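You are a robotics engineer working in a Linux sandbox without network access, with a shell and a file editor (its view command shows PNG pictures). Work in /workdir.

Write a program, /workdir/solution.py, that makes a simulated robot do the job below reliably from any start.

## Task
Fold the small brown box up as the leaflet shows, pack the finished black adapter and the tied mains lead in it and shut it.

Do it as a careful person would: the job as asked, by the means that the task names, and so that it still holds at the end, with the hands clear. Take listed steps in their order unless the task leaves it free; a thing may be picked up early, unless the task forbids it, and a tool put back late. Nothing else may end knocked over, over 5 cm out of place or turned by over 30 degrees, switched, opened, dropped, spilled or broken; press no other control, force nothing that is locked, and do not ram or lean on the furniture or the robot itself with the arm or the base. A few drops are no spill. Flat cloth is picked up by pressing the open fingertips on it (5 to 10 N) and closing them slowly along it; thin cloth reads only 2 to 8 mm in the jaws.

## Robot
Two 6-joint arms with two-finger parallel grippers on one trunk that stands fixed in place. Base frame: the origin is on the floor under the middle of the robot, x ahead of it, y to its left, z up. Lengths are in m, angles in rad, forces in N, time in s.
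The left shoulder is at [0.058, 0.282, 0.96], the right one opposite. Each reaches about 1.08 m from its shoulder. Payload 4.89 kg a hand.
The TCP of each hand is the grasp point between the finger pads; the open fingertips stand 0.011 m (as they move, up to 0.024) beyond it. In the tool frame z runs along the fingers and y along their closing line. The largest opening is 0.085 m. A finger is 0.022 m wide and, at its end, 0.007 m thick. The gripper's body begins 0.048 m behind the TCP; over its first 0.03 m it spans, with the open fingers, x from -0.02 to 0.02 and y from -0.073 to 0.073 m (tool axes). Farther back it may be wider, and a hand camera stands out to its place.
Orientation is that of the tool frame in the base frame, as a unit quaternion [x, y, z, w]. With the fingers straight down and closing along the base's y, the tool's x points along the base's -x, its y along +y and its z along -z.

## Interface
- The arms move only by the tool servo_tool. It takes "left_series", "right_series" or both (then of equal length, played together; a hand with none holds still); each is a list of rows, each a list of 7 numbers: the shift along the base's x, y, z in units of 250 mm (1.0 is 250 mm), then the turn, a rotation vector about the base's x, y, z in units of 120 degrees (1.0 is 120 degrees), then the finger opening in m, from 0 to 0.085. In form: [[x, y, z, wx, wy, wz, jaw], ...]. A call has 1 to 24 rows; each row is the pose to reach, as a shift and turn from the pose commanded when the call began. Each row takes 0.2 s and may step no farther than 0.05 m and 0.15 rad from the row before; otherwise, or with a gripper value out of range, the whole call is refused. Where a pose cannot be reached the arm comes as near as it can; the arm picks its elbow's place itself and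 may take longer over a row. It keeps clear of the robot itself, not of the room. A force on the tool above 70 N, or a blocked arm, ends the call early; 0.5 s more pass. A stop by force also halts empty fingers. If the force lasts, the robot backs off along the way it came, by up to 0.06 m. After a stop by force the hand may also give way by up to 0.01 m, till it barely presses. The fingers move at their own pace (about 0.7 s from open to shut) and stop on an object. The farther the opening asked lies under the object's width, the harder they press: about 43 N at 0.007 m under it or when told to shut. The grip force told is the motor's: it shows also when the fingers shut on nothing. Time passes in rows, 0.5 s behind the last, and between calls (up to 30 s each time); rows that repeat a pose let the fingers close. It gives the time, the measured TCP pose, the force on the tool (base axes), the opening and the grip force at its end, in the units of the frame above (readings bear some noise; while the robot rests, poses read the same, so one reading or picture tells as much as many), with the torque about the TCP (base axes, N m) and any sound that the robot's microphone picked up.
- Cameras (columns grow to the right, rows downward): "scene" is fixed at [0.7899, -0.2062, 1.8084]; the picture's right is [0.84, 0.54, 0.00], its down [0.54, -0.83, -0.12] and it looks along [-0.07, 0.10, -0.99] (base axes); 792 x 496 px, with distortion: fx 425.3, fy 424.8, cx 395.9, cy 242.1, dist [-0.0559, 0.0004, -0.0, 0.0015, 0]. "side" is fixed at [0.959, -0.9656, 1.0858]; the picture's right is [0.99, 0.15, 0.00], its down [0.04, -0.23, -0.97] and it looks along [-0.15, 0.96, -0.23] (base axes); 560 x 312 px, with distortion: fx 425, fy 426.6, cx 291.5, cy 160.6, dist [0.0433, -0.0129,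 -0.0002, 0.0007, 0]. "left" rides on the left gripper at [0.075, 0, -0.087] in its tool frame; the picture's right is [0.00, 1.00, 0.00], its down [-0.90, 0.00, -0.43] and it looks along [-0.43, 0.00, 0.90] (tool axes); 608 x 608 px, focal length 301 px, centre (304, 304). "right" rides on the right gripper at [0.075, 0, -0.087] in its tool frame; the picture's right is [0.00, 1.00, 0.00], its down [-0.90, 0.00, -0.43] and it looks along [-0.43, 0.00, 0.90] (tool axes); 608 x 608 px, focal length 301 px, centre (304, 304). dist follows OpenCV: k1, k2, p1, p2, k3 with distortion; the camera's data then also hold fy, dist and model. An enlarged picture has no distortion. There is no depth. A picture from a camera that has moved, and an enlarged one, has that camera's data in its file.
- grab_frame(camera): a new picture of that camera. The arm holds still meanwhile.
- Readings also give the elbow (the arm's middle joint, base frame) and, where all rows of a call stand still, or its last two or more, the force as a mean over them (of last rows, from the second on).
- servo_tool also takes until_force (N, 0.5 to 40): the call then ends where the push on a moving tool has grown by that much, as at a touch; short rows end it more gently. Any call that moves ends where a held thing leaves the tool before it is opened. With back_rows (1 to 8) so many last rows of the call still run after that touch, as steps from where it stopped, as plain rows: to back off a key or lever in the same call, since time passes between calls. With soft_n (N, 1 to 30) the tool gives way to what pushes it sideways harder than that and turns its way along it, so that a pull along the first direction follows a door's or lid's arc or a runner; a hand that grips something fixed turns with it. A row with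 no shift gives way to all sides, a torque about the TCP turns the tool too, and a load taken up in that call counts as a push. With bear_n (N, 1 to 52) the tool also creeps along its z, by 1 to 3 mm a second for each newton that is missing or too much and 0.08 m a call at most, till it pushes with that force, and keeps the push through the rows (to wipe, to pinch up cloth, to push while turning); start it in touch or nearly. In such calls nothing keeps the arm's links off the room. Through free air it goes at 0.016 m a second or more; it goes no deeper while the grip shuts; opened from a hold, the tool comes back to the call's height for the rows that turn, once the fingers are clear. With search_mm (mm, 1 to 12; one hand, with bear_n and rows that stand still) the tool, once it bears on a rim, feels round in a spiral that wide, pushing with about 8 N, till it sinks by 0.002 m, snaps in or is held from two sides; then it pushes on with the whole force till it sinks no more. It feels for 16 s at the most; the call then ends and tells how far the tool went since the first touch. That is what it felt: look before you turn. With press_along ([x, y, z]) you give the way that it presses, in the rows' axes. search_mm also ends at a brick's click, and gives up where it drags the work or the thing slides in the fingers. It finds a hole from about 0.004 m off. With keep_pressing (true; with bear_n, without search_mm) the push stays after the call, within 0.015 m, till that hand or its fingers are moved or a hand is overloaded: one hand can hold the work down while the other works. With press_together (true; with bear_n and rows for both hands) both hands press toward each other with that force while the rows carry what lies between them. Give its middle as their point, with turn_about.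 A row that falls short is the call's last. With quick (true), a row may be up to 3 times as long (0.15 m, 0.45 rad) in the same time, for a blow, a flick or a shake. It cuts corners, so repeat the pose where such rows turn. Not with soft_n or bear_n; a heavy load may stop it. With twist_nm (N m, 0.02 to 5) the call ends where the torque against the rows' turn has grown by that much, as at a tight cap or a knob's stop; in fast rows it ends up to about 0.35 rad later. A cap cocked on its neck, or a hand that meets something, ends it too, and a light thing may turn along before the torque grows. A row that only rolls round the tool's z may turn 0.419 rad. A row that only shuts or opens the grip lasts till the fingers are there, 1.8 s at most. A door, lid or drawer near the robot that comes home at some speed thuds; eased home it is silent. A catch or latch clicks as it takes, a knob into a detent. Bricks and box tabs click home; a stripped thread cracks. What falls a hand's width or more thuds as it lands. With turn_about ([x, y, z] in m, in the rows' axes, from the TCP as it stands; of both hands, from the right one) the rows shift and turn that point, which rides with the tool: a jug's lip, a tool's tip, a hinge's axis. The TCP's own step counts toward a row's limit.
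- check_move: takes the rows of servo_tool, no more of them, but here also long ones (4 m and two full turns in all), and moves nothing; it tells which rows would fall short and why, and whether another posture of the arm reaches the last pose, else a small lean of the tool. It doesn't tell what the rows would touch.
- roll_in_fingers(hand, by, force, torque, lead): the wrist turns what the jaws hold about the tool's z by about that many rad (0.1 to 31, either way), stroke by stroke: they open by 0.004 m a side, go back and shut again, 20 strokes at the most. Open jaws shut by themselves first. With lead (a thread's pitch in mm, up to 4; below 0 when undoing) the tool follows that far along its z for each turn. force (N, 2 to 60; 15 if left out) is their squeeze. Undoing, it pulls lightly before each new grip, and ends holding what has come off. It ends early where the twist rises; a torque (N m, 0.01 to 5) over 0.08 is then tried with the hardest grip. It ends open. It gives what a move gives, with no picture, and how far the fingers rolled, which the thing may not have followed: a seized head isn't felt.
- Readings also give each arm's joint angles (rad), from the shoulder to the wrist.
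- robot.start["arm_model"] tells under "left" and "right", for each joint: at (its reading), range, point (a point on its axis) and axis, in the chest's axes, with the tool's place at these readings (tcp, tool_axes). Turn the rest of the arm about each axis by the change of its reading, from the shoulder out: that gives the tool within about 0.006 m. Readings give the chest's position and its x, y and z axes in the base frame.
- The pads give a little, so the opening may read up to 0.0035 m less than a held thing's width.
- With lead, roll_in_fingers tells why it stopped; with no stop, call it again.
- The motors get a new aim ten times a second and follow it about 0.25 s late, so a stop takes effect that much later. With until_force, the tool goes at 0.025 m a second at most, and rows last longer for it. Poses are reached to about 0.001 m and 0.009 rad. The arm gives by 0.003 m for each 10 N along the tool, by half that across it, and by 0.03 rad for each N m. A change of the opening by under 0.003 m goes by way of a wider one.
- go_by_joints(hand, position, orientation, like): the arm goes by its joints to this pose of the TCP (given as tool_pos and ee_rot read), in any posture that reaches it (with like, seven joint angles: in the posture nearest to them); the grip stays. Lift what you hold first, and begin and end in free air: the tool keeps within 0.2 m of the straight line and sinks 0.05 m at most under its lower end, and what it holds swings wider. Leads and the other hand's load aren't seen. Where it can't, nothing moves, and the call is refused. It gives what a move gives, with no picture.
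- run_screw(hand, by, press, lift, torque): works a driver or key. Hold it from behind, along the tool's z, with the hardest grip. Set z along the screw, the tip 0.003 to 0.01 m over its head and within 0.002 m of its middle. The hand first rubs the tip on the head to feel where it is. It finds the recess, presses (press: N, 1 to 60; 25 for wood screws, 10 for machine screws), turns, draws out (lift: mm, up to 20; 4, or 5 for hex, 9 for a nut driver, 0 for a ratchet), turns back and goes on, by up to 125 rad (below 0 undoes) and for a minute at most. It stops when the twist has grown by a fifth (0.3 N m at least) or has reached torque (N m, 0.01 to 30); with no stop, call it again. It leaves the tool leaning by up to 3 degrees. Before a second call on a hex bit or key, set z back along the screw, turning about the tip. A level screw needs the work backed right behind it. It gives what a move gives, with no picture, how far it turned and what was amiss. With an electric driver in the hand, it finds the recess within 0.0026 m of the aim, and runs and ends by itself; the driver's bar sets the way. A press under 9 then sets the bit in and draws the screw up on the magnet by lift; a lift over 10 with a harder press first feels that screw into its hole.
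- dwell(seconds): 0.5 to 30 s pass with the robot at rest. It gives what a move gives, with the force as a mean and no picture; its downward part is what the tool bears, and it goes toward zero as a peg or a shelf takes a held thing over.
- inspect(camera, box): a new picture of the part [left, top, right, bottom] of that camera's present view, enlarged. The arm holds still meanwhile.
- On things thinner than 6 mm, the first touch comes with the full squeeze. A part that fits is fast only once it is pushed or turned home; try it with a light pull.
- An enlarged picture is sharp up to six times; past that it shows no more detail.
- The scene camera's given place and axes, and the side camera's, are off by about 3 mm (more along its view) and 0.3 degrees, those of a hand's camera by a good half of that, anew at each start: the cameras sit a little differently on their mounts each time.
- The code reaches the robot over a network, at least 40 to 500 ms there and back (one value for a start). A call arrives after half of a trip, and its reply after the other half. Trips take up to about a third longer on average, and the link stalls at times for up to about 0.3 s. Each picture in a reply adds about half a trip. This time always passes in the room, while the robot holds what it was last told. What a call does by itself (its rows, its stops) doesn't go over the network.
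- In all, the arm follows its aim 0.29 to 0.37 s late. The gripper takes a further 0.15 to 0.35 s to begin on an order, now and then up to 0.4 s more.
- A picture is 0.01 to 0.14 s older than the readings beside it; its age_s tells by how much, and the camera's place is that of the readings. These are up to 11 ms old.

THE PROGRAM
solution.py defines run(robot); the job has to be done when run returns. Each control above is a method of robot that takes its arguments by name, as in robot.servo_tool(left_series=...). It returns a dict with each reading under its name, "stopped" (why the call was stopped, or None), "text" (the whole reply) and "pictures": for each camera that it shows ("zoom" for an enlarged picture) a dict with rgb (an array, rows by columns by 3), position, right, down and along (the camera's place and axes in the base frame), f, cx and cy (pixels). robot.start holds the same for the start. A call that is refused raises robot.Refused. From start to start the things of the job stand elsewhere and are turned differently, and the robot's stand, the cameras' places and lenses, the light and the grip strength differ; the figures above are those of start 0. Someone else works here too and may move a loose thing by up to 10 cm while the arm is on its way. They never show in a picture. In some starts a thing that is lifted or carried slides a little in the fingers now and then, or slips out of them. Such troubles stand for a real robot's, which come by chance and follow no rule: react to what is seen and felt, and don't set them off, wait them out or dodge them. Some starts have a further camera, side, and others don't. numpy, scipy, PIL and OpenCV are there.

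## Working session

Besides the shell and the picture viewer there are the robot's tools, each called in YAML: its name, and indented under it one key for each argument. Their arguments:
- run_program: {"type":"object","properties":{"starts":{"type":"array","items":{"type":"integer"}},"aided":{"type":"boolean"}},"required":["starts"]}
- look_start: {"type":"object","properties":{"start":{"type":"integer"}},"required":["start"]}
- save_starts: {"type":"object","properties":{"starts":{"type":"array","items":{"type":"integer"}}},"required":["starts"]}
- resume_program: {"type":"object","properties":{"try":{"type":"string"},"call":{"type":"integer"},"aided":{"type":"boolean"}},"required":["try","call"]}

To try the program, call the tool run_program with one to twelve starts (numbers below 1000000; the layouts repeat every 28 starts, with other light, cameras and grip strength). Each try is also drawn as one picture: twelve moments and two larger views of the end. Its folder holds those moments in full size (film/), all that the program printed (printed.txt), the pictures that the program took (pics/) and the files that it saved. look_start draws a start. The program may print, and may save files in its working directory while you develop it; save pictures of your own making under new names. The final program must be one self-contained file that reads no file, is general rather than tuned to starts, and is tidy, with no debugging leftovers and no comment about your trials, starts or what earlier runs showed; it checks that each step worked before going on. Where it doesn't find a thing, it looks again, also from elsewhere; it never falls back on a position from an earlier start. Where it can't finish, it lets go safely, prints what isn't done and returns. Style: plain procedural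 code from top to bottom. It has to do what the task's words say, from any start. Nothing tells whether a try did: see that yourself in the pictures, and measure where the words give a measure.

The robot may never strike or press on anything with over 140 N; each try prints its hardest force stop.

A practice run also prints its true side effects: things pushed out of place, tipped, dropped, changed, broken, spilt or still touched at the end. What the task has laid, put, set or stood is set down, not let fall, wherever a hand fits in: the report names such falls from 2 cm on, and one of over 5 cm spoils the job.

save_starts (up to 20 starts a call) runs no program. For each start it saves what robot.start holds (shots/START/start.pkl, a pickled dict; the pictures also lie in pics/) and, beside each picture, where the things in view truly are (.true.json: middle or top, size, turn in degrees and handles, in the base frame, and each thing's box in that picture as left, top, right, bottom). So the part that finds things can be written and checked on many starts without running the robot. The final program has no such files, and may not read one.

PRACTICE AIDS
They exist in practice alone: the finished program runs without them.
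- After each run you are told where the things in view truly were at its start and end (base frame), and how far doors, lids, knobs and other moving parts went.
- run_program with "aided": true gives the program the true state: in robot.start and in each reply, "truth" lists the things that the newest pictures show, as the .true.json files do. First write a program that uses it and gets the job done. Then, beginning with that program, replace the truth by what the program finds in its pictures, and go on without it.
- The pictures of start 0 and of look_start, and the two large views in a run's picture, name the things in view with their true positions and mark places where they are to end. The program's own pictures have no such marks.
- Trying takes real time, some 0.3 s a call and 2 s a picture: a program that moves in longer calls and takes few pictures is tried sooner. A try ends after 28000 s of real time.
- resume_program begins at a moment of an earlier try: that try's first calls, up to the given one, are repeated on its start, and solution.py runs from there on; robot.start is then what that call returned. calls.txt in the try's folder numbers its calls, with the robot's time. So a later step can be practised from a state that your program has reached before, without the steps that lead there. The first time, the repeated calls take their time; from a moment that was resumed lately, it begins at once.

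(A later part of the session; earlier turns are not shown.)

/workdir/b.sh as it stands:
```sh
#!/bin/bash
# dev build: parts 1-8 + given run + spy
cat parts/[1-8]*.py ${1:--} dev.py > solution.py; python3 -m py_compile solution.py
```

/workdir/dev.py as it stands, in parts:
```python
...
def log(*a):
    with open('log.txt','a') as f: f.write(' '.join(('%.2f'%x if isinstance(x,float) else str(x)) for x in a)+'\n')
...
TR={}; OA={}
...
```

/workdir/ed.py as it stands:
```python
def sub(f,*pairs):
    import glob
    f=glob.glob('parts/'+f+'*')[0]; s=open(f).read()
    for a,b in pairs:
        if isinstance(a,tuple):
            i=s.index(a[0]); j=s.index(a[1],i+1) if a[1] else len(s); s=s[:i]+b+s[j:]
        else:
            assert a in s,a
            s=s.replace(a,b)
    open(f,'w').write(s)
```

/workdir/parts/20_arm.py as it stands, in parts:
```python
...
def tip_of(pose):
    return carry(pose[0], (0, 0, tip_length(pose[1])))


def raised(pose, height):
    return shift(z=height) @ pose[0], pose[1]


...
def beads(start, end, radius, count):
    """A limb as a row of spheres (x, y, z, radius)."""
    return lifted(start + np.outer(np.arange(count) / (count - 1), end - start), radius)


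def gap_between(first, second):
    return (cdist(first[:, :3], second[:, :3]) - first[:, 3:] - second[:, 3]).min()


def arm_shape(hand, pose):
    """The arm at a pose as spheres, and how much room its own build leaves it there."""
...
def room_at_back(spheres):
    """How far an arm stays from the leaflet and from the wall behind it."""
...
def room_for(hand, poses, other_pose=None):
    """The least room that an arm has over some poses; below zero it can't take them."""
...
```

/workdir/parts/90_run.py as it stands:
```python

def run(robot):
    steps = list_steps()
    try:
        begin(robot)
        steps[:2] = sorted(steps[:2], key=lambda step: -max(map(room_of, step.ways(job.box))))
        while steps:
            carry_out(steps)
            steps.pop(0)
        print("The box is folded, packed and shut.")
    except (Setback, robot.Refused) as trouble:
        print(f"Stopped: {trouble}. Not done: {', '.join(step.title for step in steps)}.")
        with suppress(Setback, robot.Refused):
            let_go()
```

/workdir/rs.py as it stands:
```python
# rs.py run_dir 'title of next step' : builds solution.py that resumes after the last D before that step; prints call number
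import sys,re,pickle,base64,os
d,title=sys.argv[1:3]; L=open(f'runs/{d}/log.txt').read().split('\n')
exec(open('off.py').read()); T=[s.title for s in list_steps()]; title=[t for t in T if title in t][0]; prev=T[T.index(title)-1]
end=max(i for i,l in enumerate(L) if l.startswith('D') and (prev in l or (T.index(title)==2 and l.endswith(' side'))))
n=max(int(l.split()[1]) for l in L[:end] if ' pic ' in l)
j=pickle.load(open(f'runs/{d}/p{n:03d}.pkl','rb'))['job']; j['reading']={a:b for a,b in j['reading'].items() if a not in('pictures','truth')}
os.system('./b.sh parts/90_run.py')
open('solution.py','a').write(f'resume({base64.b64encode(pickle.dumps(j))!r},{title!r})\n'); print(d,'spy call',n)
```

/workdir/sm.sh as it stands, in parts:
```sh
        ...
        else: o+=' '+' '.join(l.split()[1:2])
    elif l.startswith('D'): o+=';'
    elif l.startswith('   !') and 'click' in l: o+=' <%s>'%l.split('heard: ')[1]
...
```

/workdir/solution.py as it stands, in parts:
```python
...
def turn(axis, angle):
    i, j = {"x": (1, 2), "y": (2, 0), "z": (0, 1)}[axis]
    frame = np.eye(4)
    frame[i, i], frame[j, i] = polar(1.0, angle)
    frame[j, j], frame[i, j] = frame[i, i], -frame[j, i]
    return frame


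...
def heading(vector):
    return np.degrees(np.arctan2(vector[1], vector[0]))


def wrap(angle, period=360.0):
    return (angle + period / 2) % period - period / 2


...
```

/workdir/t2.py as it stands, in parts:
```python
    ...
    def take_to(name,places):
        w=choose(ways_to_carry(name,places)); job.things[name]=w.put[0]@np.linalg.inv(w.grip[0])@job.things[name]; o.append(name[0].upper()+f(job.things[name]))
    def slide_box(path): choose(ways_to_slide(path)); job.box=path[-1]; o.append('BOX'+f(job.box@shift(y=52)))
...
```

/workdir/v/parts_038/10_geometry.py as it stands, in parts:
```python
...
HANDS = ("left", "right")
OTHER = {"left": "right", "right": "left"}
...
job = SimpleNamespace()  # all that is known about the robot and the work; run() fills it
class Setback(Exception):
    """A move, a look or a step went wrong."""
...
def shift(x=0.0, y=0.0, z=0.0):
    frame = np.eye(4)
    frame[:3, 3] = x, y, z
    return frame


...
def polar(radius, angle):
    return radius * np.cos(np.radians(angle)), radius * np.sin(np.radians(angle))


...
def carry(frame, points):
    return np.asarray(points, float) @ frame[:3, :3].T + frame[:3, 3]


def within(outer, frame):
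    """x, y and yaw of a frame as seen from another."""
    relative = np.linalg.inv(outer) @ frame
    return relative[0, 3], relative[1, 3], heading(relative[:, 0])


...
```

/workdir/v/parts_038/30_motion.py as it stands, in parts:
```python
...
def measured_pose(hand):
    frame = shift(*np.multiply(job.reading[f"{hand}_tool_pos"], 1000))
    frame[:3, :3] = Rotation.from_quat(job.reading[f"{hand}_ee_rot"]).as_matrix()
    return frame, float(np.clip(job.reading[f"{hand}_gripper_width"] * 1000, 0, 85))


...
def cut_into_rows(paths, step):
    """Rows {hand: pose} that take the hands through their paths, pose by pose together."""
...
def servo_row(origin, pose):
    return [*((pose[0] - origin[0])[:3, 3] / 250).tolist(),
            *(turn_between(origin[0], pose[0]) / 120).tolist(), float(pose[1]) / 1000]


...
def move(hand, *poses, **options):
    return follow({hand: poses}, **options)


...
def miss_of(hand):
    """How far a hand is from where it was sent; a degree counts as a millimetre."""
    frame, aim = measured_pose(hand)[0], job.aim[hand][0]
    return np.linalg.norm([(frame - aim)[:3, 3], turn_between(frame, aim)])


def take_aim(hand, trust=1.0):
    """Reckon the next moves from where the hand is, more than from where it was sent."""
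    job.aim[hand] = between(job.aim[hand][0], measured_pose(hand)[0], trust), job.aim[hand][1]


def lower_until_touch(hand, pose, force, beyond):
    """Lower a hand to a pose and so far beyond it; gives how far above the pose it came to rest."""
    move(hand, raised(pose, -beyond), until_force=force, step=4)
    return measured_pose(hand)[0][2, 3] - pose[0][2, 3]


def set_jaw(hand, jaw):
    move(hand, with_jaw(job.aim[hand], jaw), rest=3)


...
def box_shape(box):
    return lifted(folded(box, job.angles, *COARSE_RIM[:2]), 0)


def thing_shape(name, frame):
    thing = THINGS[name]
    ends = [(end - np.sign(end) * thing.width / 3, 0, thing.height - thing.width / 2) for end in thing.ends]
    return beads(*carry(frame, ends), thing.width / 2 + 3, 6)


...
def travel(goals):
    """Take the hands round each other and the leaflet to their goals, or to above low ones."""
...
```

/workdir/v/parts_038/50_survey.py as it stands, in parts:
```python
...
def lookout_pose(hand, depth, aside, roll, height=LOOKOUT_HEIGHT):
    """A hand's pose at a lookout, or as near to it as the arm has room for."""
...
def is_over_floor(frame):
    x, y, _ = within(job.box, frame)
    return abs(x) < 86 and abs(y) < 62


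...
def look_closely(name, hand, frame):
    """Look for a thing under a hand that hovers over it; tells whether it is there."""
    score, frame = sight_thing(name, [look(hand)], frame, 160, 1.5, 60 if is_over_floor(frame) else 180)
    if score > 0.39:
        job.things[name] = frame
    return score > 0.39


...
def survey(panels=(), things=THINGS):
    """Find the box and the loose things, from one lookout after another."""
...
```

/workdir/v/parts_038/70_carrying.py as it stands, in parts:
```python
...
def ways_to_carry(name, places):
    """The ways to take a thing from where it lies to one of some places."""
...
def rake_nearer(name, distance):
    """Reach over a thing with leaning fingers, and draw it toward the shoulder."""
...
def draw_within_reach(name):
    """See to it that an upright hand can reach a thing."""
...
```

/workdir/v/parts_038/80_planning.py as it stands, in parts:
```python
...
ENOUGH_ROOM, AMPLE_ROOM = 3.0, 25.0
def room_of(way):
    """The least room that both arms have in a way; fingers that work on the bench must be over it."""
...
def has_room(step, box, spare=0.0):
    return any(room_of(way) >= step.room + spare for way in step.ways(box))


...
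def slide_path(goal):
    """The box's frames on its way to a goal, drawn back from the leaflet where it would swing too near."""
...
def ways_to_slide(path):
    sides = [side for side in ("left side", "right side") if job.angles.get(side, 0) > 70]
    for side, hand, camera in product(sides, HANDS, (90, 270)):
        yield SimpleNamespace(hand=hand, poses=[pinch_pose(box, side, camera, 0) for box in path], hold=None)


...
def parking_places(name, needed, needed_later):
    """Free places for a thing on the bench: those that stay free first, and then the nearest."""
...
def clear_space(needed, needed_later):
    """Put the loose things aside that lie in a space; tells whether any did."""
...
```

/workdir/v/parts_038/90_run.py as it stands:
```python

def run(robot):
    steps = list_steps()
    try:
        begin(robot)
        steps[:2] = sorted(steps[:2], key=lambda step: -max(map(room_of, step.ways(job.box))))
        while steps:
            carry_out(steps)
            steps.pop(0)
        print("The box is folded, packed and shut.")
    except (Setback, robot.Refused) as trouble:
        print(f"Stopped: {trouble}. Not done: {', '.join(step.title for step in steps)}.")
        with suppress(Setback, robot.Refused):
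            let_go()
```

```bash
cd /workdir && python3 - <<'P'
from ed import sub
sub('80',(("def let_go","def carry_out"),''))
sub('30',("""            if job.load:
                rooms.append(room_at_back(beads(*carry(pose[0], [(-50, 0, 15), (50, 0, 15)]), 25, 2)))
""","""            if job.load:
                rooms += [room_at_back(beads(*carry(pose[0], [(-50, 0, 15), (50, 0, 15)]), 25, 2)),
                          within(job.bench, pose[0])[0] - 25]
"""),
('"""The least room that the arms, and a thing that is carried, have along some paths."""','"""The least room that the arms have along some paths; a thing that is carried must stay over the bench."""'),
("""        take_aim(hand, 0.4 if miss_of(hand) < 3 else 1)
""",'''        take_aim(hand, 0.4 if miss_of(hand) < 3 else 1)


def draw_back(hand):
    """Take a hand up and away from the work, in the first direction that its arm allows."""
    frame, jaw = job.aim[hand]
    upward = [(0, 0, 70)] + [(*polar(40, angle), 70) for angle in range(0, 360, 45)]
    retreats = [(frame @ shift(z=-70), jaw)] + [(shift(*offset) @ frame, jaw) for offset in upward]
    for retreat in sorted(retreats, key=lambda pose: -min(room_for(hand, [pose], job.aim[OTHER[hand]]), 8)):
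        check = job.robot.check_move(**servo_series(cut_into_rows({hand: [retreat]}, 15)))
        if "fall short" not in check["text"]:
            move(hand, retreat, step=15)
            return


def let_go():
    """Set down what is still held, open the fingers, and draw both hands back from the work."""
    for hand in HANDS:
        if job.load and job.aim[hand][1] == 0 and measured_pose(hand)[1] > 10:
            lower_until_touch(hand, raised(job.aim[hand], job.bench[2, 3] - tip_of(job.aim[hand])[2]), 4, 0)
    job.load = None
    for hand in HANDS:
        if tip_of(job.aim[hand])[2] < job.bench[2, 3] + 220:
            width = measured_pose(hand)[1]
            if width > 0.8:
                with suppress(Setback):
                    set_jaw(hand, min(width + 12, 85))
            with suppress(Setback):
                draw_back(hand)
'''),
("""def follow(paths""",'''def servo_series(rows):
    return {f"{hand}_series": [servo_row(job.aim[hand], row[hand]) for row in rows] for hand in rows[0]}


def follow(paths'''),
("""        series = {f"{hand}_series": [servo_row(job.aim[hand], row[hand]) for row in batch] for hand in paths}
        job.reading = job.robot.servo_tool(**series, **options)""","""        job.reading = job.robot.servo_tool(**servo_series(batch), **options)"""))
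sub('50',("""    with suppress(ShortOfAim):
        travel({hand: lookout_pose(hand, *lookout) for hand in HANDS})
    return""","""    for _ in range(2):
        try:
            travel({hand: lookout_pose(hand, *lookout) for hand in HANDS})
            break
        except ShortOfAim:
            let_go()
    return"""))
sub('70',("if not look_closely(name, hand, job.things[name]):","if not look_closely(name, hand, job.things.pop(name)):"))
sub('80',('''def make_room(steps):''','''def is_hemmed_in(name, box):
    """Whether a hand would meet the box on its way down to a thing."""
    spheres = [arm_shape(way.hand, raised(way.poses[1], height))[0]
               for way in ways_to_carry(name, [box]) for height in (0, 30, 60)]
    return gap_between(np.vstack(spheres), box_shape(box)) < -5


def part_from_box(step):
    """Slide the box away from the thing that a step packs; if that doesn't part them, put the thing aside."""
    name = step.packs
    outside = np.vstack([thing_shape(other, frame) for other, frame in job.things.items() if not is_over_floor(frame)])
    least_gap = min(gap_between(box_shape(job.box), outside) - 3, 10)
    for x, y in sorted(product((0, -30, 30), range(-150, 151, 30)), key=np.linalg.norm):
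        path = slide_path(job.box @ shift(x, y))
        if (not is_hemmed_in(name, path[-2]) and gap_between(swept_by(path), outside) > least_gap
                and has_room(step, path[-1]) and can_slide(path)):
            slide_box(path)
            survey(["back wall"])
            break
    if name in job.things and is_hemmed_in(name, job.box):
        around = box_shape(job.box) + (0, 0, 0, 50)
        take_to(name, parking_places(name, around, around))
        survey(["back wall"])


def make_room(steps):'''),
("""    if steps[0].packs:
        draw_within_reach(steps[0].packs)
""","""    name = steps[0].packs
    if name:
        draw_within_reach(name)
        if not is_over_floor(job.things[name]) and is_hemmed_in(name, job.box):
            part_from_box(steps[0])
"""),
("""            swept = np.vstack([box_shape(box) for box in slide_path(goal)])
            if clear_space(swept, space_for""","""            if clear_space(swept_by(slide_path(goal)), space_for"""),
("any(room_of(way) > ENOUGH_ROOM for way in ways_to_slide(slide_path(box)[::4]))","can_slide(slide_path(box))"),
("""def best_place(steps):""",'''def can_slide(path):
    return any(room_of(way) > ENOUGH_ROOM for way in ways_to_slide(path[::4]))


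def swept_by(path):
    return np.vstack([box_shape(box) for box in path])


def best_place(steps):'''))
sub('70',("""        rake_nearer(name, 10 - room)
        survey()
""","""        rake_nearer(name, 10 - room)
        survey()
    raise Setback(f"the {name} could not be drawn within reach")
"""))
P
export OMP_NUM_THREADS=1; (python3 t2.py $(seq 0 13) > v/plan_a.txt & python3 t2.py $(seq 14 27) > v/plan_b.txt; wait); cat v/plan_a.txt v/plan_b.txt | grep "HEMMED\|FAIL"
```

```text
(no output)
```

```bash
cd /workdir && cat > drop.py <<'P'
_sd=set_down; DROPPED=set()
def set_down(hand,put):
    name=job.load
    if name in DROPPED or not is_over_floor(put[0]): return _sd(hand,put)
    DROPPED.add(name); rng=np.random.default_rng(int(abs(job.leaflet[0,3])*1000)+len(name))
    y=rng.uniform(-125,-15) if name=='adapter' else rng.uniform(0,230); x=rng.uniform(-0.35,0.35)*abs(y); yaw=rng.uniform(-0.2,0.2)*abs(y)
    fr=job.box@shift(x,y)@np.linalg.inv(job.box)@put[0]@turn('z',yaw)
    travel({hand:(fr,0)}); log('DROP',name,carry(np.linalg.inv(job.box),tip_of(job.aim[hand])).round(),round(yaw))
    job.load=None; set_jaw(hand,85); move(hand,raised(job.aim[hand],30)); set_jaw(hand,0)
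    t=TR['finished black adapter' if name=='adapter' else 'tied mains lead']
    log('DROP->',carry(np.linalg.inv(job.box),np.array(t['centre'])*1000).round(),'yaw',round(wrap(t['yaw']+90*(name=='adapter')-heading(job.box[:,0]))),'tilt',t.get('tilt'),t.get('foot_top_z'))
    raise Setback('dropped on purpose')
P
sed -i "s/    elif l.startswith('D'): o+=';'/    elif l.startswith('D '): o+=';'/" sm.sh; sed -i "s/l.startswith('D') and/l.startswith('D ') and/" rs.py; ./b.sh parts/90_run.py && cat drop.py >> solution.py && python3 -m py_compile solution.py && echo ok
```

```text
ok
```

run_program:
  starts: [19,22,27,8,13,14,0,5]
  aided: true

```text
start 19: the program ran to its end; ended at 908 s after 371 calls; force stops 0; side effects: finished adapter was dropped, not set down; finished black adapter was let fall 7 cm into its place; picture: runs/041_start19/film.png
truly, at the start (base frame, m): small brown box middle [0.635, -0.093, 0.741], turned 53.0 degrees; finished black adapter middle [0.813, -0.332, 0.764], turned 111.0 degrees; small brown box inside top [0.634, -0.092, 0.742], turned 53.0 degrees; tied mains lead middle [0.4, 0.196, 0.754], turned 92.0 degrees; leaflet middle [0.764, 0.202, 0.883], turned -43.0 degrees; small brown box right lid wing middle [0.555, 0.098, 0.741], turned to 0.0 degrees (shut 90.0, open 0.0); small brown box lid flap middle [0.429, 0.064, 0.741], turned to -0.0 degrees (shut 90.0, open 0.0); small brown box right back ear middle [0.633, 0.051, 0.741], turned to 0.0 degrees (shut 90.0, open 0.0); line lamp switch rocker middle [0.767, 0.343, 1.193], turned to 7.0 degrees (shut -7.0, open 7.0); small brown box lid middle [0.494, 0.014, 0.741], turned to -0.0 degrees (shut 90.0, open 0.0); small brown box left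 side middle [0.565, -0.184, 0.741], turned to -0.0 degrees (shut 90.0, open 0.0); small brown box left front ear middle [0.636, -0.237, 0.741], turned to -0.0 degrees (shut 90.0, open 0.0); small brown box back wall middle [0.563, -0.038, 0.741], turned to -0.0 degrees (shut 90.0, open 0.0); small brown box left back ear middle [0.495, -0.129, 0.741], turned to 0.0 degrees (shut 90.0, open 0.0); small brown box right side middle [0.704, -0.002, 0.741], turned to -0.0 degrees (shut 90.0, open 0.0); small brown box left lid wing middle [0.429, -0.066, 0.741], turned to 0.0 degrees (shut 90.0, open 0.0)
truly, at the end (base frame, m): small brown box middle [0.674, -0.071, 0.741], turned 45.0 degrees; finished black adapter middle [0.721, -0.161, 0.769], turned 123.0 degrees; small brown box inside top [0.673, -0.07, 0.742], turned 45.0 degrees; tied mains lead middle [0.365, 0.212, 0.754], turned 90.0 degrees; small brown box wall top middle [0.717, -0.113, 0.797], turned to 87.2 degrees (shut 90.0, open 0.0); small brown box front wall middle [0.718, -0.115, 0.769], turned to 89.5 degrees (shut 90.0, open 0.0); small brown box inner wall middle [0.714, -0.111, 0.77], turned to 92.1 degrees (shut 90.0, open 0.0); small brown box left front ear middle [0.677, -0.153, 0.768], turned to 89.6 degrees (shut 90.0, open 0.0); small brown box right front ear middle [0.756, -0.073, 0.768], turned to 89.6 degrees (shut 90.0, open 0.0); small brown box left side middle [0.614, -0.132, 0.769], turned to 91.3 degrees (shut 90.0, open 0.0); small brown box right side middle [0.734, -0.01, 0.769], turned to 91.1 degrees (shut 90.0, open 0.0); small brown box left back ear middle [0.592, -0.069, 0.768], turned to 89.0 degrees (shut 90.0, open 0.0); small brown box lid flap middle [0.524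, 0.077, 0.846], turned to 71.7 degrees (shut 90.0, open 0.0); small brown box right back ear middle [0.67, 0.011, 0.768], turned to 88.7 degrees (shut 90.0, open 0.0); small brown box back wall middle [0.612, -0.01, 0.754], turned to 28.0 degrees (shut 90.0, open 0.0); small brown box right lid wing middle [0.619, 0.097, 0.815], turned to 92.5 degrees (shut 90.0, open 0.0)
truly, parts that move: small brown box right lid wing turns from 90 (shut) to 0 (open) degrees: 0 at the start, 0 to 155.5 on the way, 92.5 at the end; small brown box lid flap turns from 90 (shut) to 0 (open) degrees: -0 at the start, -0 to 125.2 on the way, 71.7 at the end; small brown box right back ear turns from 90 (shut) to 0 (open) degrees: 0 at the start, -69.7 to 149.1 on the way, 88.7 at the end; line lamp switch rocker turns from -7 (shut) to 7 (open) degrees: 7 at the start, 7 to 7 on the way, 7 at the end; small brown box lid turns from 90 (shut) to 0 (open) degrees: -0 at the start, -0.7 to 14.8 on the way, 0.1 at the end; small brown box left side turns from 90 (shut) to 0 (open) degrees: -0 at the start, -0 to 160.6 on the way, 91.3 at the end; small brown box left front ear turns from 90 (shut) to 0 (open) degrees: -0 at the start, -69.7 to 150 on the way, 89.6 at the end; small brown box back wall turns from 90 (shut) to 0 (open) degrees: -0 at the start, -0.6 to 90.4 on the way, 28 at the end

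start 22: the program ran to its end; ended at 936 s after 378 calls; force stops 0; side effects: mains lead was dropped, not set down; tied mains lead was let fall 17 cm into its place; picture: runs/041_start22/film.png
truly, at the start (base frame, m): small brown box middle [0.711, -0.068, 0.741], turned 74.0 degrees; finished black adapter middle [0.953, -0.16, 0.764], turned -179.0 degrees; small brown box inside top [0.71, -0.068, 0.742], turned 74.0 degrees; tied mains lead middle [0.381, 0.196, 0.754], turned 143.0 degrees; line lamp switch rocker middle [0.767, 0.343, 1.193], turned to 7.0 degrees (shut -7.0, open 7.0); leaflet middle [0.76, 0.217, 0.883], turned -41.0 degrees; small brown box left back ear middle [0.595, -0.154, 0.741], turned to 0.0 degrees (shut 90.0, open 0.0); small brown box left side middle [0.68, -0.178, 0.741], turned to -0.0 degrees (shut 90.0, open 0.0); small brown box left lid wing middle [0.51, -0.119, 0.741], turned to 0.0 degrees (shut 90.0, open 0.0); small brown box right back ear middle [0.656, 0.065, 0.741], turned to 0.0 degrees (shut 90.0, open 0.0); small brown box left front ear middle [0.766, -0.202, 0.741], turned to -0.0 degrees (shut 90.0, open 0.0); small brown box back wall middle [0.624, -0.044, 0.741], turned to -0.0 degrees (shut 90.0, open 0.0); small brown box right lid wing middle [0.566, 0.08, 0.741], turned to 0.0 degrees (shut 90.0, open 0.0); small brown box right side middle [0.742, 0.041, 0.741], turned to -0.0 degrees (shut 90.0, open 0.0); small brown box lid middle [0.541, -0.021, 0.741], turned to -0.0 degrees (shut 90.0, open 0.0); small brown box front wall middle [0.798, -0.093, 0.741], turned to -0.0 degrees (shut 90.0, open 0.0)
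truly, at the end (base frame, m): small brown box middle [0.657, -0.063, 0.741], turned 33.0 degrees; finished black adapter middle [0.664, -0.083, 0.765], turned -59.0 degrees; small brown box inside top [0.656, -0.062, 0.742], turned 33.0 degrees; tied mains lead middle [0.524, 0.119, 0.754], turned 132.0 degrees; small brown box lid flap middle [0.541, 0.114, 0.844], turned to 72.3 degrees (shut 90.0, open 0.0); small brown box right lid wing middle [0.639, 0.114, 0.814], turned to 91.9 degrees (shut 90.0, open 0.0); line lamp switch rocker middle [0.767, 0.343, 1.193], turned to 7.0 degrees (shut -7.0, open 7.0); leaflet middle [0.761, 0.218, 0.883], turned -41.0 degrees; small brown box lid middle [0.567, 0.074, 0.794], turned to 0.1 degrees (shut 90.0, open 0.0); small brown box wall top middle [0.689, -0.113, 0.797], turned to 88.2 degrees (shut 90.0, open 0.0); small brown box right front ear middle [0.737, -0.082, 0.768], turned to 89.6 degrees (shut 90.0, open 0.0); small brown box left lid wing middle [0.503, 0.024, 0.814], turned to 93.0 degrees (shut 90.0, open 0.0); small brown box right side middle [0.728, -0.016, 0.769], turned to 90.6 degrees (shut 90.0, open 0.0); small brown box inner wall middle [0.688, -0.111, 0.769], turned to 91.1 degrees (shut 90.0, open 0.0); small brown box front wall middle [0.691, -0.115, 0.769], turned to 89.5 degrees (shut 90.0, open 0.0); small brown box right back ear middle [0.671, 0.018, 0.768], turned to 89.4 degrees (shut 90.0, open 0.0)
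truly, parts that move: line lamp switch rocker turns from -7 (shut) to 7 (open) degrees: 7 at the start, 7 to 7 on the way, 7 at the end; small brown box left back ear turns from 90 (shut) to 0 (open) degrees: 0 at the start, -71.4 to 149.9 on the way, 89.3 at the end; small brown box left side turns from 90 (shut) to 0 (open) degrees: -0 at the start, -0 to 161 on the way, 91.4 at the end; small brown box left lid wing turns from 90 (shut) to 0 (open) degrees: 0 at the start, 0 to 155.9 on the way, 93 at the end; small brown box right back ear turns from 90 (shut) to 0 (open) degrees: 0 at the start, -71.2 to 150.3 on the way, 89.4 at the end; small brown box left front ear turns from 90 (shut) to 0 (open) degrees: -0 at the start, -71.5 to 149.9 on the way, 89.6 at the end; small brown box back wall turns from 90 (shut) to 0 (open) degrees: -0 at the start, -1.4 to 90.4 on the way, 27.5 at the end; small brown box right lid wing turns from 90 (shut) to 0 (open) degrees: 0 at the start, 0 to 154 on the way, 91.9 at the end

start 27: the program ran to its end; ended at 865 s after 338 calls; force stops 0; side effects: finished adapter was dropped, not set down; finished black adapter was let fall 9 cm into its place; picture: runs/041_start27/film.png
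truly, at the start (base frame, m): small brown box middle [0.703, 0.116, 0.741], turned 41.0 degrees; finished black adapter middle [0.972, -0.035, 0.764], turned 167.0 degrees; small brown box inside top [0.702, 0.117, 0.742], turned 41.0 degrees; tied mains lead middle [0.363, 0.252, 0.754], turned -18.0 degrees; line lamp switch rocker middle [0.767, 0.484, 1.193], turned to 7.0 degrees (shut -7.0, open 7.0); leaflet middle [0.85, 0.279, 0.883], turned -47.0 degrees; small brown box right lid wing middle [0.662, 0.32, 0.741], turned to 0.0 degrees (shut 90.0, open 0.0); small brown box right back ear middle [0.73, 0.258, 0.741], turned to 0.0 degrees (shut 90.0, open 0.0); small brown box lid middle [0.587, 0.249, 0.741], turned to -0.0 degrees (shut 90.0, open 0.0); small brown box lid flap middle [0.532, 0.311, 0.741], turned to -0.0 degrees (shut 90.0, open 0.0); small brown box back wall middle [0.644, 0.184, 0.741], turned to -0.0 degrees (shut 90.0, open 0.0); small brown box right side middle [0.789, 0.191, 0.741], turned to -0.0 degrees (shut 90.0, open 0.0); small brown box left front ear middle [0.676, -0.026, 0.741], turned to -0.0 degrees (shut 90.0, open 0.0); small brown box left lid wing middle [0.507, 0.184, 0.741], turned to 0.0 degrees (shut 90.0, open 0.0); small brown box left side middle [0.617, 0.041, 0.741], turned to -0.0 degrees (shut 90.0, open 0.0); small brown box right front ear middle [0.847, 0.124, 0.741], turned to -0.0 degrees (shut 90.0, open 0.0)
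truly, at the end (base frame, m): small brown box middle [0.713, 0.008, 0.741], turned 33.0 degrees; finished black adapter middle [0.719, 0.006, 0.771], turned 96.0 degrees; small brown box inside top [0.712, 0.009, 0.742], turned 33.0 degrees; tied mains lead middle [0.363, 0.252, 0.754], turned -18.0 degrees; small brown box wall top middle [0.746, -0.042, 0.797], turned to 87.5 degrees (shut 90.0, open 0.0); small brown box inner wall middle [0.744, -0.04, 0.77], turned to 91.7 degrees (shut 90.0, open 0.0); small brown box front wall middle [0.747, -0.044, 0.769], turned to 89.5 degrees (shut 90.0, open 0.0); small brown box right front ear middle [0.792, -0.011, 0.768], turned to 89.6 degrees (shut 90.0, open 0.0); small brown box right side middle [0.784, 0.055, 0.769], turned to 91.2 degrees (shut 90.0, open 0.0); small brown box left front ear middle [0.699, -0.073, 0.768], turned to 89.6 degrees (shut 90.0, open 0.0); small brown box right back ear middle [0.726, 0.089, 0.768], turned to 88.7 degrees (shut 90.0, open 0.0); small brown box left side middle [0.641, -0.039, 0.769], turned to 91.1 degrees (shut 90.0, open 0.0); small brown box left back ear middle [0.633, 0.027, 0.768], turned to 88.9 degrees (shut 90.0, open 0.0); small brown box back wall middle [0.665, 0.08, 0.754], turned to 27.1 degrees (shut 90.0, open 0.0); small brown box right lid wing middle [0.693, 0.184, 0.813], turned to 93.5 degrees (shut 90.0, open 0.0); small brown box lid middle [0.622, 0.145, 0.793], turned to 0.0 degrees (shut 90.0, open 0.0)
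truly, parts that move: line lamp switch rocker turns from -7 (shut) to 7 (open) degrees: 7 at the start, 7 to 7 on the way, 7 at the end; small brown box right lid wing turns from 90 (shut) to 0 (open) degrees: 0 at the start, 0 to 156.8 on the way, 93.5 at the end; small brown box right back ear turns from 90 (shut) to 0 (open) degrees: 0 at the start, -72.3 to 149.7 on the way, 88.7 at the end; small brown box lid turns from 90 (shut) to 0 (open) degrees: -0 at the start, -0.2 to 15 on the way, 0 at the end; small brown box lid flap turns from 90 (shut) to 0 (open) degrees: -0 at the start, -0 to 124.3 on the way, 72.4 at the end; small brown box back wall turns from 90 (shut) to 0 (open) degrees: -0 at the start, -0.1 to 90.4 on the way, 27.1 at the end; small brown box right side turns from 90 (shut) to 0 (open) degrees: -0 at the start, -0 to 161.3 on the way, 91.2 at the end; small brown box left front ear turns from 90 (shut) to 0 (open) degrees: -0 at the start, -72.5 to 150.3 on the way, 89.6 at the end

start 8: the program ran to its end; ended at 871 s after 360 calls; force stops 0; side effects: finished adapter was dropped, not set down; finished black adapter was let fall 8 cm into its place; picture: runs/041_start8/film.png
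truly, at the start (base frame, m): small brown box middle [0.439, -0.484, 0.741], turned 32.0 degrees; finished black adapter middle [0.532, -0.769, 0.764], turned -90.0 degrees; small brown box inside top [0.438, -0.483, 0.742], turned 32.0 degrees; tied mains lead middle [0.372, -0.047, 0.754], turned 168.0 degrees; small brown box right lid wing middle [0.432, -0.276, 0.741], turned to 0.0 degrees (shut 90.0, open 0.0); white adapter cover middle [0.38, -1.012, 0.749], turned 3.0 degrees; small brown box lid flap middle [0.302, -0.264, 0.741], turned to -0.0 degrees (shut 90.0, open 0.0); white adapter cover middle [0.474, -1.018, 0.749], turned -2.0 degrees; small brown box right back ear middle [0.488, -0.348, 0.741], turned to 0.0 degrees (shut 90.0, open 0.0); small brown box lid middle [0.346, -0.334, 0.741], turned to -0.0 degrees (shut 90.0, open 0.0); white adapter cover middle [0.568, -1.01, 0.749], turned 1.0 degrees; line lamp switch rocker middle [0.785, -0.25, 1.193], turned to 7.0 degrees (shut -7.0, open 7.0); small brown box back wall middle [0.391, -0.407, 0.741], turned to -0.0 degrees (shut 90.0, open 0.0); small brown box left front ear middle [0.389, -0.619, 0.741], turned to -0.0 degrees (shut 90.0, open 0.0); white coiled lead middle [0.331, -1.176, 0.745], turned -175.0 degrees; small brown box right side middle [0.536, -0.424, 0.741], turned to -0.0 degrees (shut 90.0, open 0.0)
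truly, at the end (base frame, m): small brown box middle [0.413, -0.359, 0.741], turned -4.0 degrees; finished black adapter middle [0.393, -0.459, 0.769], turned 78.0 degrees; small brown box inside top [0.413, -0.358, 0.742], turned -4.0 degrees; tied mains lead middle [0.547, -0.026, 0.754], turned 180.0 degrees; small brown box lid flap middle [0.427, -0.145, 0.84], turned to 71.4 degrees (shut 90.0, open 0.0); small brown box left lid wing middle [0.342, -0.195, 0.811], turned to 91.7 degrees (shut 90.0, open 0.0); small brown box right lid wing middle [0.505, -0.206, 0.811], turned to 92.5 degrees (shut 90.0, open 0.0); small brown box lid middle [0.424, -0.194, 0.791], turned to -0.0 degrees (shut 90.0, open 0.0); small brown box back wall middle [0.419, -0.272, 0.753], turned to 25.9 degrees (shut 90.0, open 0.0); small brown box left back ear middle [0.361, -0.295, 0.768], turned to 89.2 degrees (shut 90.0, open 0.0); small brown box right back ear middle [0.473, -0.303, 0.768], turned to 88.7 degrees (shut 90.0, open 0.0); white adapter cover middle [0.38, -1.012, 0.749], turned 3.0 degrees; white adapter cover middle [0.474, -1.018, 0.749], turned -2.0 degrees; line lamp switch rocker middle [0.785, -0.25, 1.193], turned to 7.0 degrees (shut -7.0, open 7.0); white adapter cover middle [0.568, -1.01, 0.749], turned 1.0 degrees; small brown box left side middle [0.328, -0.354, 0.769], turned to 91.3 degrees (shut 90.0, open 0.0)
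truly, parts that move: small brown box right lid wing turns from 90 (shut) to 0 (open) degrees: 0 at the start, 0 to 155.1 on the way, 92.5 at the end; small brown box lid flap turns from 90 (shut) to 0 (open) degrees: -0 at the start, -0 to 123.4 on the way, 71.4 at the end; small brown box right back ear turns from 90 (shut) to 0 (open) degrees: 0 at the start, -70 to 149.2 on the way, 88.7 at the end; small brown box lid turns from 90 (shut) to 0 (open) degrees: -0 at the start, -0.8 to 14 on the way, -0 at the end; line lamp switch rocker turns from -7 (shut) to 7 (open) degrees: 7 at the start, 7 to 7 on the way, 7 at the end; small brown box back wall turns from 90 (shut) to 0 (open) degrees: -0 at the start, -0.4 to 90.4 on the way, 25.9 at the end; small brown box left front ear turns from 90 (shut) to 0 (open) degrees: -0 at the start, -70.3 to 150.3 on the way, 89.6 at the end; small brown box right side turns from 90 (shut) to 0 (open) degrees: -0 at the start, -0 to 160.7 on the way, 91.3 at the end

start 13: the program ran to its end; ended at 1060 s after 401 calls; force stops 0; side effects: finished adapter was dropped, not set down; finished black adapter was let fall 9 cm into its place; picture: runs/041_start13/film.png
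truly, at the start (base frame, m): small brown box middle [0.443, -0.414, 0.741], turned -7.0 degrees; finished black adapter middle [0.42, -0.696, 0.764], turned 79.0 degrees; small brown box inside top [0.443, -0.413, 0.742], turned -7.0 degrees; tied mains lead middle [0.393, -0.098, 0.754], turned -135.0 degrees; small brown box lid flap middle [0.473, -0.157, 0.741], turned to -0.0 degrees (shut 90.0, open 0.0); small brown box lid middle [0.464, -0.238, 0.741], turned to -0.0 degrees (shut 90.0, open 0.0); small brown box left lid wing middle [0.361, -0.223, 0.741], turned to 0.0 degrees (shut 90.0, open 0.0); small brown box right lid wing middle [0.567, -0.247, 0.741], turned to 0.0 degrees (shut 90.0, open 0.0); white adapter cover middle [0.43, -0.962, 0.749], turned 3.0 degrees; small brown box back wall middle [0.453, -0.324, 0.741], turned to -0.0 degrees (shut 90.0, open 0.0); white coiled lead middle [0.381, -1.126, 0.745], turned -175.0 degrees; small brown box left back ear middle [0.34, -0.312, 0.741], turned to 0.0 degrees (shut 90.0, open 0.0); line lamp switch rocker middle [0.835, -0.2, 1.193], turned to 7.0 degrees (shut -7.0, open 7.0); small brown box right back ear middle [0.566, -0.339, 0.741], turned to 0.0 degrees (shut 90.0, open 0.0); white adapter cover middle [0.524, -0.968, 0.749], turned -2.0 degrees
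truly, at the end (base frame, m): small brown box middle [0.511, -0.34, 0.741], turned 1.0 degrees; finished black adapter middle [0.51, -0.37, 0.771], turned 179.0 degrees; small brown box inside top [0.511, -0.339, 0.742], turned 1.0 degrees; tied mains lead middle [0.395, -0.02, 0.754], turned -135.0 degrees; small brown box wall top middle [0.512, -0.4, 0.797], turned to 92.6 degrees (shut 90.0, open 0.0); small brown box right side middle [0.596, -0.339, 0.769], turned to 91.2 degrees (shut 90.0, open 0.0); small brown box right front ear middle [0.568, -0.399, 0.768], turned to 89.6 degrees (shut 90.0, open 0.0); small brown box inner wall middle [0.512, -0.397, 0.769], turned to 86.6 degrees (shut 90.0, open 0.0); small brown box front wall middle [0.512, -0.402, 0.769], turned to 89.5 degrees (shut 90.0, open 0.0); small brown box right back ear middle [0.566, -0.279, 0.768], turned to 89.0 degrees (shut 90.0, open 0.0); leaflet middle [0.733, -0.461, 0.883], turned -91.0 degrees; small brown box left front ear middle [0.455, -0.401, 0.768], turned to 89.6 degrees (shut 90.0, open 0.0); small brown box right lid wing middle [0.59, -0.18, 0.812], turned to 93.7 degrees (shut 90.0, open 0.0); small brown box left back ear middle [0.454, -0.281, 0.768], turned to 89.1 degrees (shut 90.0, open 0.0); small brown box back wall middle [0.51, -0.253, 0.753], turned to 26.6 degrees (shut 90.0, open 0.0); small brown box left side middle [0.425, -0.341, 0.769], turned to 91.0 degrees (shut 90.0, open 0.0)
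truly, parts that move: small brown box lid flap turns from 90 (shut) to 0 (open) degrees: -0 at the start, -0 to 123.2 on the way, 72.1 at the end; small brown box lid turns from 90 (shut) to 0 (open) degrees: -0 at the start, -0.7 to 14.5 on the way, -0.7 at the end; small brown box left lid wing turns from 90 (shut) to 0 (open) degrees: 0 at the start, 0 to 155.6 on the way, 92.8 at the end; small brown box right lid wing turns from 90 (shut) to 0 (open) degrees: 0 at the start, 0 to 156.8 on the way, 93.7 at the end; small brown box back wall turns from 90 (shut) to 0 (open) degrees: -0 at the start, -1.2 to 90.4 on the way, 26.6 at the end; small brown box left back ear turns from 90 (shut) to 0 (open) degrees: 0 at the start, -70.6 to 150 on the way, 89.1 at the end; line lamp switch rocker turns from -7 (shut) to 7 (open) degrees: 7 at the start, 7 to 7 on the way, 7 at the end; small brown box right back ear turns from 90 (shut) to 0 (open) degrees: 0 at the start, -72.6 to 149.9 on the way, 89 at the end

start 14: the program ran to its end; ended at 372 s after 137 calls; force stops 0; side effects: none; picture: runs/041_start14/film.png
truly, at the start (base frame, m): small brown box middle [0.5, -0.029, 0.741], turned -3.0 degrees; finished black adapter middle [0.645, -0.331, 0.764], turned 110.0 degrees; small brown box inside top [0.5, -0.028, 0.742], turned -3.0 degrees; tied mains lead middle [0.649, 0.309, 0.754], turned 113.0 degrees; small brown box right lid wing middle [0.612, 0.146, 0.741], turned to 0.0 degrees (shut 90.0, open 0.0); small brown box lid flap middle [0.512, 0.23, 0.741], turned to -0.0 degrees (shut 90.0, open 0.0); leaflet middle [0.786, 0.003, 0.883], turned -91.0 degrees; small brown box lid middle [0.508, 0.148, 0.741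], turned to -0.0 degrees (shut 90.0, open 0.0); small brown box right back ear middle [0.618, 0.055, 0.741], turned to 0.0 degrees (shut 90.0, open 0.0); white adapter cover middle [0.668, -0.56, 0.749], turned 1.0 degrees; white adapter cover middle [0.574, -0.568, 0.749], turned -2.0 degrees; small brown box inner wall middle [0.493, -0.179, 0.741], turned to -0.0 degrees (shut 90.0, open 0.0); small brown box back wall middle [0.504, 0.061, 0.741], turned to -0.0 degrees (shut 90.0, open 0.0); small brown box right front ear middle [0.609, -0.123, 0.741], turned to -0.0 degrees (shut 90.0, open 0.0); small brown box wall top middle [0.494, -0.149, 0.741], turned to -0.0 degrees (shut 90.0, open 0.0); white adapter cover middle [0.48, -0.562, 0.749], turned 3.0 degrees
truly, at the end (base frame, m): small brown box middle [0.524, 0.021, 0.741], turned -1.0 degrees; finished black adapter middle [0.645, -0.331, 0.764], turned 110.0 degrees; small brown box inside top [0.524, 0.022, 0.742], turned -1.0 degrees; tied mains lead middle [0.649, 0.309, 0.754], turned 113.0 degrees; small brown box left back ear middle [0.468, 0.082, 0.768], turned to 88.9 degrees (shut 90.0, open 0.0); small brown box right back ear middle [0.58, 0.081, 0.768], turned to 88.8 degrees (shut 90.0, open 0.0); small brown box back wall middle [0.525, 0.111, 0.741], turned to 0.0 degrees (shut 90.0, open 0.0); small brown box inner wall middle [0.522, -0.092, 0.812], turned to 12.0 degrees (shut 90.0, open 0.0); small brown box wall top middle [0.522, -0.079, 0.786], turned to 3.1 degrees (shut 90.0, open 0.0); small brown box left side middle [0.438, 0.022, 0.769], turned to 90.9 degrees (shut 90.0, open 0.0); small brown box right side middle [0.609, 0.02, 0.769], turned to 91.5 degrees (shut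 90.0, open 0.0); small brown box left front ear middle [0.467, -0.038, 0.768], turned to 89.5 degrees (shut 90.0, open 0.0); small brown box front wall middle [0.523, -0.059, 0.762], turned to 49.5 degrees (shut 90.0, open 0.0); small brown box right front ear middle [0.579, -0.04, 0.768], turned to 89.1 degrees (shut 90.0, open 0.0); small brown box lid middle [0.526, 0.198, 0.741], turned to 0.0 degrees (shut 90.0, open 0.0); small brown box left lid wing middle [0.423, 0.202, 0.741], turned to 0.1 degrees (shut 90.0, open 0.0)
truly, parts that move: small brown box right lid wing turns from 90 (shut) to 0 (open) degrees: 0 at the start, 0 to 0 on the way, 0 at the end; small brown box lid flap turns from 90 (shut) to 0 (open) degrees: -0 at the start, -0 to -0 on the way, 0 at the end; small brown box lid turns from 90 (shut) to 0 (open) degrees: -0 at the start, -0.2 to 0.2 on the way, 0 at the end; small brown box right back ear turns from 90 (shut) to 0 (open) degrees: 0 at the start, -68.7 to 149.9 on the way, 88.8 at the end; small brown box inner wall turns from 90 (shut) to 0 (open) degrees: -0 at the start, -0 to 30.7 on the way, 12 at the end; small brown box back wall turns from 90 (shut) to 0 (open) degrees: -0 at the start, -0.5 to 1.4 on the way, 0 at the end; small brown box right front ear turns from 90 (shut) to 0 (open) degrees: -0 at the start, -68.7 to 149.8 on the way, 89.1 at the end; small brown box wall top turns from 90 (shut) to 0 (open) degrees: -0 at the start, -0 to 15.7 on the way, 3.1 at the end

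start 0: the program ran to its end; ended at 816 s after 321 calls; force stops 0; side effects: finished black adapter was let fall 3 cm into its place; picture: runs/041_start0/film.png
truly, at the start (base frame, m): small brown box middle [0.701, -0.053, 0.741], turned -113.0 degrees; finished black adapter middle [1.051, -0.259, 0.764], turned 167.0 degrees; small brown box inside top [0.702, -0.054, 0.742], turned -113.0 degrees; tied mains lead middle [0.632, 0.242, 0.754], turned 117.0 degrees; line lamp switch rocker middle [0.873, 0.307, 1.193], turned to 7.0 degrees (shut -7.0, open 7.0); small brown box left front ear middle [0.664, 0.086, 0.741], turned to -0.0 degrees (shut 90.0, open 0.0); leaflet middle [0.93, 0.113, 0.883], turned -44.0 degrees; small brown box left side middle [0.746, 0.052, 0.741], turned to -0.0 degrees (shut 90.0, open 0.0); small brown box left back ear middle [0.828, 0.016, 0.741], turned to 0.0 degrees (shut 90.0, open 0.0); small brown box right back ear middle [0.739, -0.193, 0.741], turned to 0.0 degrees (shut 90.0, open 0.0); small brown box inner wall middle [0.563, 0.006, 0.741], turned to -0.0 degrees (shut 90.0, open 0.0); small brown box wall top middle [0.59, -0.006, 0.741], turned to -0.0 degrees (shut 90.0, open 0.0); small brown box front wall middle [0.618, -0.018, 0.741], turned to -0.0 degrees (shut 90.0, open 0.0); small brown box right lid wing middle [0.826, -0.219, 0.741], turned to 0.0 degrees (shut 90.0, open 0.0); small brown box right side middle [0.656, -0.158, 0.741], turned to -0.0 degrees (shut 90.0, open 0.0); small brown box right front ear middle [0.575, -0.123, 0.741], turned to -0.0 degrees (shut 90.0, open 0.0)
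truly, at the end (base frame, m): small brown box middle [0.705, 0.0, 0.741], turned -146.0 degrees; finished black adapter middle [0.726, 0.025, 0.787], turned 143.0 degrees; small brown box inside top [0.705, -0.001, 0.742], turned -146.0 degrees; tied mains lead middle [0.632, 0.242, 0.754], turned 117.0 degrees; small brown box lid flap middle [0.825, -0.178, 0.839], turned to 71.9 degrees (shut 90.0, open 0.0); small brown box left lid wing middle [0.862, -0.086, 0.81], turned to 91.7 degrees (shut 90.0, open 0.0); small brown box lid middle [0.797, -0.137, 0.79], turned to 1.3 degrees (shut 90.0, open 0.0); small brown box right lid wing middle [0.726, -0.178, 0.81], turned to 92.2 degrees (shut 90.0, open 0.0); line lamp switch rocker middle [0.873, 0.307, 1.193], turned to 7.0 degrees (shut -7.0, open 7.0); small brown box left back ear middle [0.785, -0.018, 0.768], turned to 89.2 degrees (shut 90.0, open 0.0); small brown box back wall middle [0.754, -0.072, 0.753], turned to 24.7 degrees (shut 90.0, open 0.0); leaflet middle [0.93, 0.113, 0.883], turned -44.0 degrees; small brown box right back ear middle [0.692, -0.081, 0.768], turned to 89.3 degrees (shut 90.0, open 0.0); small brown box wall top middle [0.671, 0.05, 0.797], turned to 87.1 degrees (shut 90.0, open 0.0); small brown box left side middle [0.775, 0.048, 0.769], turned to 91.0 degrees (shut 90.0, open 0.0); small brown box left front ear middle [0.717, 0.081, 0.768], turned to 89.6 degrees (shut 90.0, open 0.0)
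truly, parts that move: line lamp switch rocker turns from -7 (shut) to 7 (open) degrees: 7 at the start, 7 to 7 on the way, 7 at the end; small brown box left front ear turns from 90 (shut) to 0 (open) degrees: -0 at the start, -67.4 to 149.6 on the way, 89.6 at the end; small brown box left side turns from 90 (shut) to 0 (open) degrees: -0 at the start, -0 to 159.9 on the way, 91 at the end; small brown box left back ear turns from 90 (shut) to 0 (open) degrees: 0 at the start, -67.4 to 149.9 on the way, 89.2 at the end; small brown box right back ear turns from 90 (shut) to 0 (open) degrees: 0 at the start, -66.4 to 150 on the way, 89.3 at the end; small brown box inner wall turns from 90 (shut) to 0 (open) degrees: -0 at the start, -0 to 106.4 on the way, 92.2 at the end; small brown box wall top turns from 90 (shut) to 0 (open) degrees: -0 at the start, -0.1 to 102.4 on the way, 87.1 at the end; small brown box front wall turns from 90 (shut) to 0 (open) degrees: -0 at the start, -0.6 to 90.5 on the way, 89.5 at the end

start 5: the program ran to its end; ended at 815 s after 353 calls; force stops 0; side effects: finished adapter was dropped, not set down; finished black adapter was let fall 10 cm into its place; picture: runs/041_start5/film.png
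truly, at the start (base frame, m): small brown box middle [0.7, 0.018, 0.741], turned 45.0 degrees; finished black adapter middle [0.912, -0.262, 0.764], turned -82.0 degrees; small brown box inside top [0.699, 0.019, 0.742], turned 45.0 degrees; tied mains lead middle [0.445, 0.191, 0.754], turned -110.0 degrees; leaflet middle [0.824, 0.254, 0.883], turned -48.0 degrees; small brown box right lid wing middle [0.647, 0.218, 0.741], turned to 0.0 degrees (shut 90.0, open 0.0); line lamp switch rocker middle [0.838, 0.343, 1.193], turned to 7.0 degrees (shut -7.0, open 7.0); small brown box lid flap middle [0.518, 0.202, 0.741], turned to -0.0 degrees (shut 90.0, open 0.0); small brown box lid middle [0.576, 0.143, 0.741], turned to -0.0 degrees (shut 90.0, open 0.0); small brown box left front ear middle [0.682, -0.126, 0.741], turned to -0.0 degrees (shut 90.0, open 0.0); small brown box right back ear middle [0.718, 0.161, 0.741], turned to 0.0 degrees (shut 90.0, open 0.0); small brown box back wall middle [0.636, 0.082, 0.741], turned to -0.0 degrees (shut 90.0, open 0.0); small brown box inner wall middle [0.806, -0.089, 0.741], turned to -0.0 degrees (shut 90.0, open 0.0); small brown box left lid wing middle [0.5, 0.073, 0.741], turned to 0.0 degrees (shut 90.0, open 0.0); small brown box wall top middle [0.785, -0.068, 0.741], turned to -0.0 degrees (shut 90.0, open 0.0); small brown box left side middle [0.619, -0.063, 0.741], turned to -0.0 degrees (shut 90.0, open 0.0)
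truly, at the end (base frame, m): small brown box middle [0.717, -0.071, 0.741], turned 35.0 degrees; finished black adapter middle [0.861, -0.166, 0.764], turned 151.0 degrees; small brown box inside top [0.716, -0.07, 0.742], turned 35.0 degrees; tied mains lead middle [0.402, 0.186, 0.754], turned -90.0 degrees; small brown box wall top middle [0.751, -0.12, 0.797], turned to 88.0 degrees (shut 90.0, open 0.0); small brown box right front ear middle [0.797, -0.088, 0.768], turned to 89.6 degrees (shut 90.0, open 0.0); small brown box front wall middle [0.752, -0.122, 0.769], turned to 89.5 degrees (shut 90.0, open 0.0); small brown box inner wall middle [0.75, -0.118, 0.77], turned to 91.3 degrees (shut 90.0, open 0.0); small brown box right side middle [0.787, -0.022, 0.769], turned to 91.3 degrees (shut 90.0, open 0.0); small brown box left front ear middle [0.705, -0.153, 0.769], turned to 89.6 degrees (shut 90.0, open 0.0); small brown box lid flap middle [0.596, 0.101, 0.845], turned to 74.5 degrees (shut 90.0, open 0.0); small brown box right back ear middle [0.728, 0.01, 0.768], turned to 89.4 degrees (shut 90.0, open 0.0); small brown box left side middle [0.646, -0.12, 0.769], turned to 90.4 degrees (shut 90.0, open 0.0); small brown box left back ear middle [0.636, -0.054, 0.769], turned to 89.3 degrees (shut 90.0, open 0.0); small brown box right lid wing middle [0.694, 0.105, 0.814], turned to 90.8 degrees (shut 90.0, open 0.0); small brown box back wall middle [0.667, 0.0, 0.754], turned to 27.6 degrees (shut 90.0, open 0.0)
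truly, parts that move: small brown box right lid wing turns from 90 (shut) to 0 (open) degrees: 0 at the start, 0 to 152.4 on the way, 90.8 at the end; line lamp switch rocker turns from -7 (shut) to 7 (open) degrees: 7 at the start, 7 to 7 on the way, 7 at the end; small brown box lid flap turns from 90 (shut) to 0 (open) degrees: -0 at the start, -0 to 126.3 on the way, 74.5 at the end; small brown box lid turns from 90 (shut) to 0 (open) degrees: -0 at the start, -0.7 to 14.9 on the way, 0.1 at the end; small brown box left front ear turns from 90 (shut) to 0 (open) degrees: -0 at the start, -69.4 to 150.1 on the way, 89.6 at the end; small brown box right back ear turns from 90 (shut) to 0 (open) degrees: 0 at the start, -71.3 to 150.2 on the way, 89.4 at the end; small brown box back wall turns from 90 (shut) to 0 (open) degrees: -0 at the start, -0.1 to 90.4 on the way, 27.6 at the end; small brown box inner wall turns from 90 (shut) to 0 (open) degrees: -0 at the start, -0 to 106.4 on the way, 91.3 at the end
```

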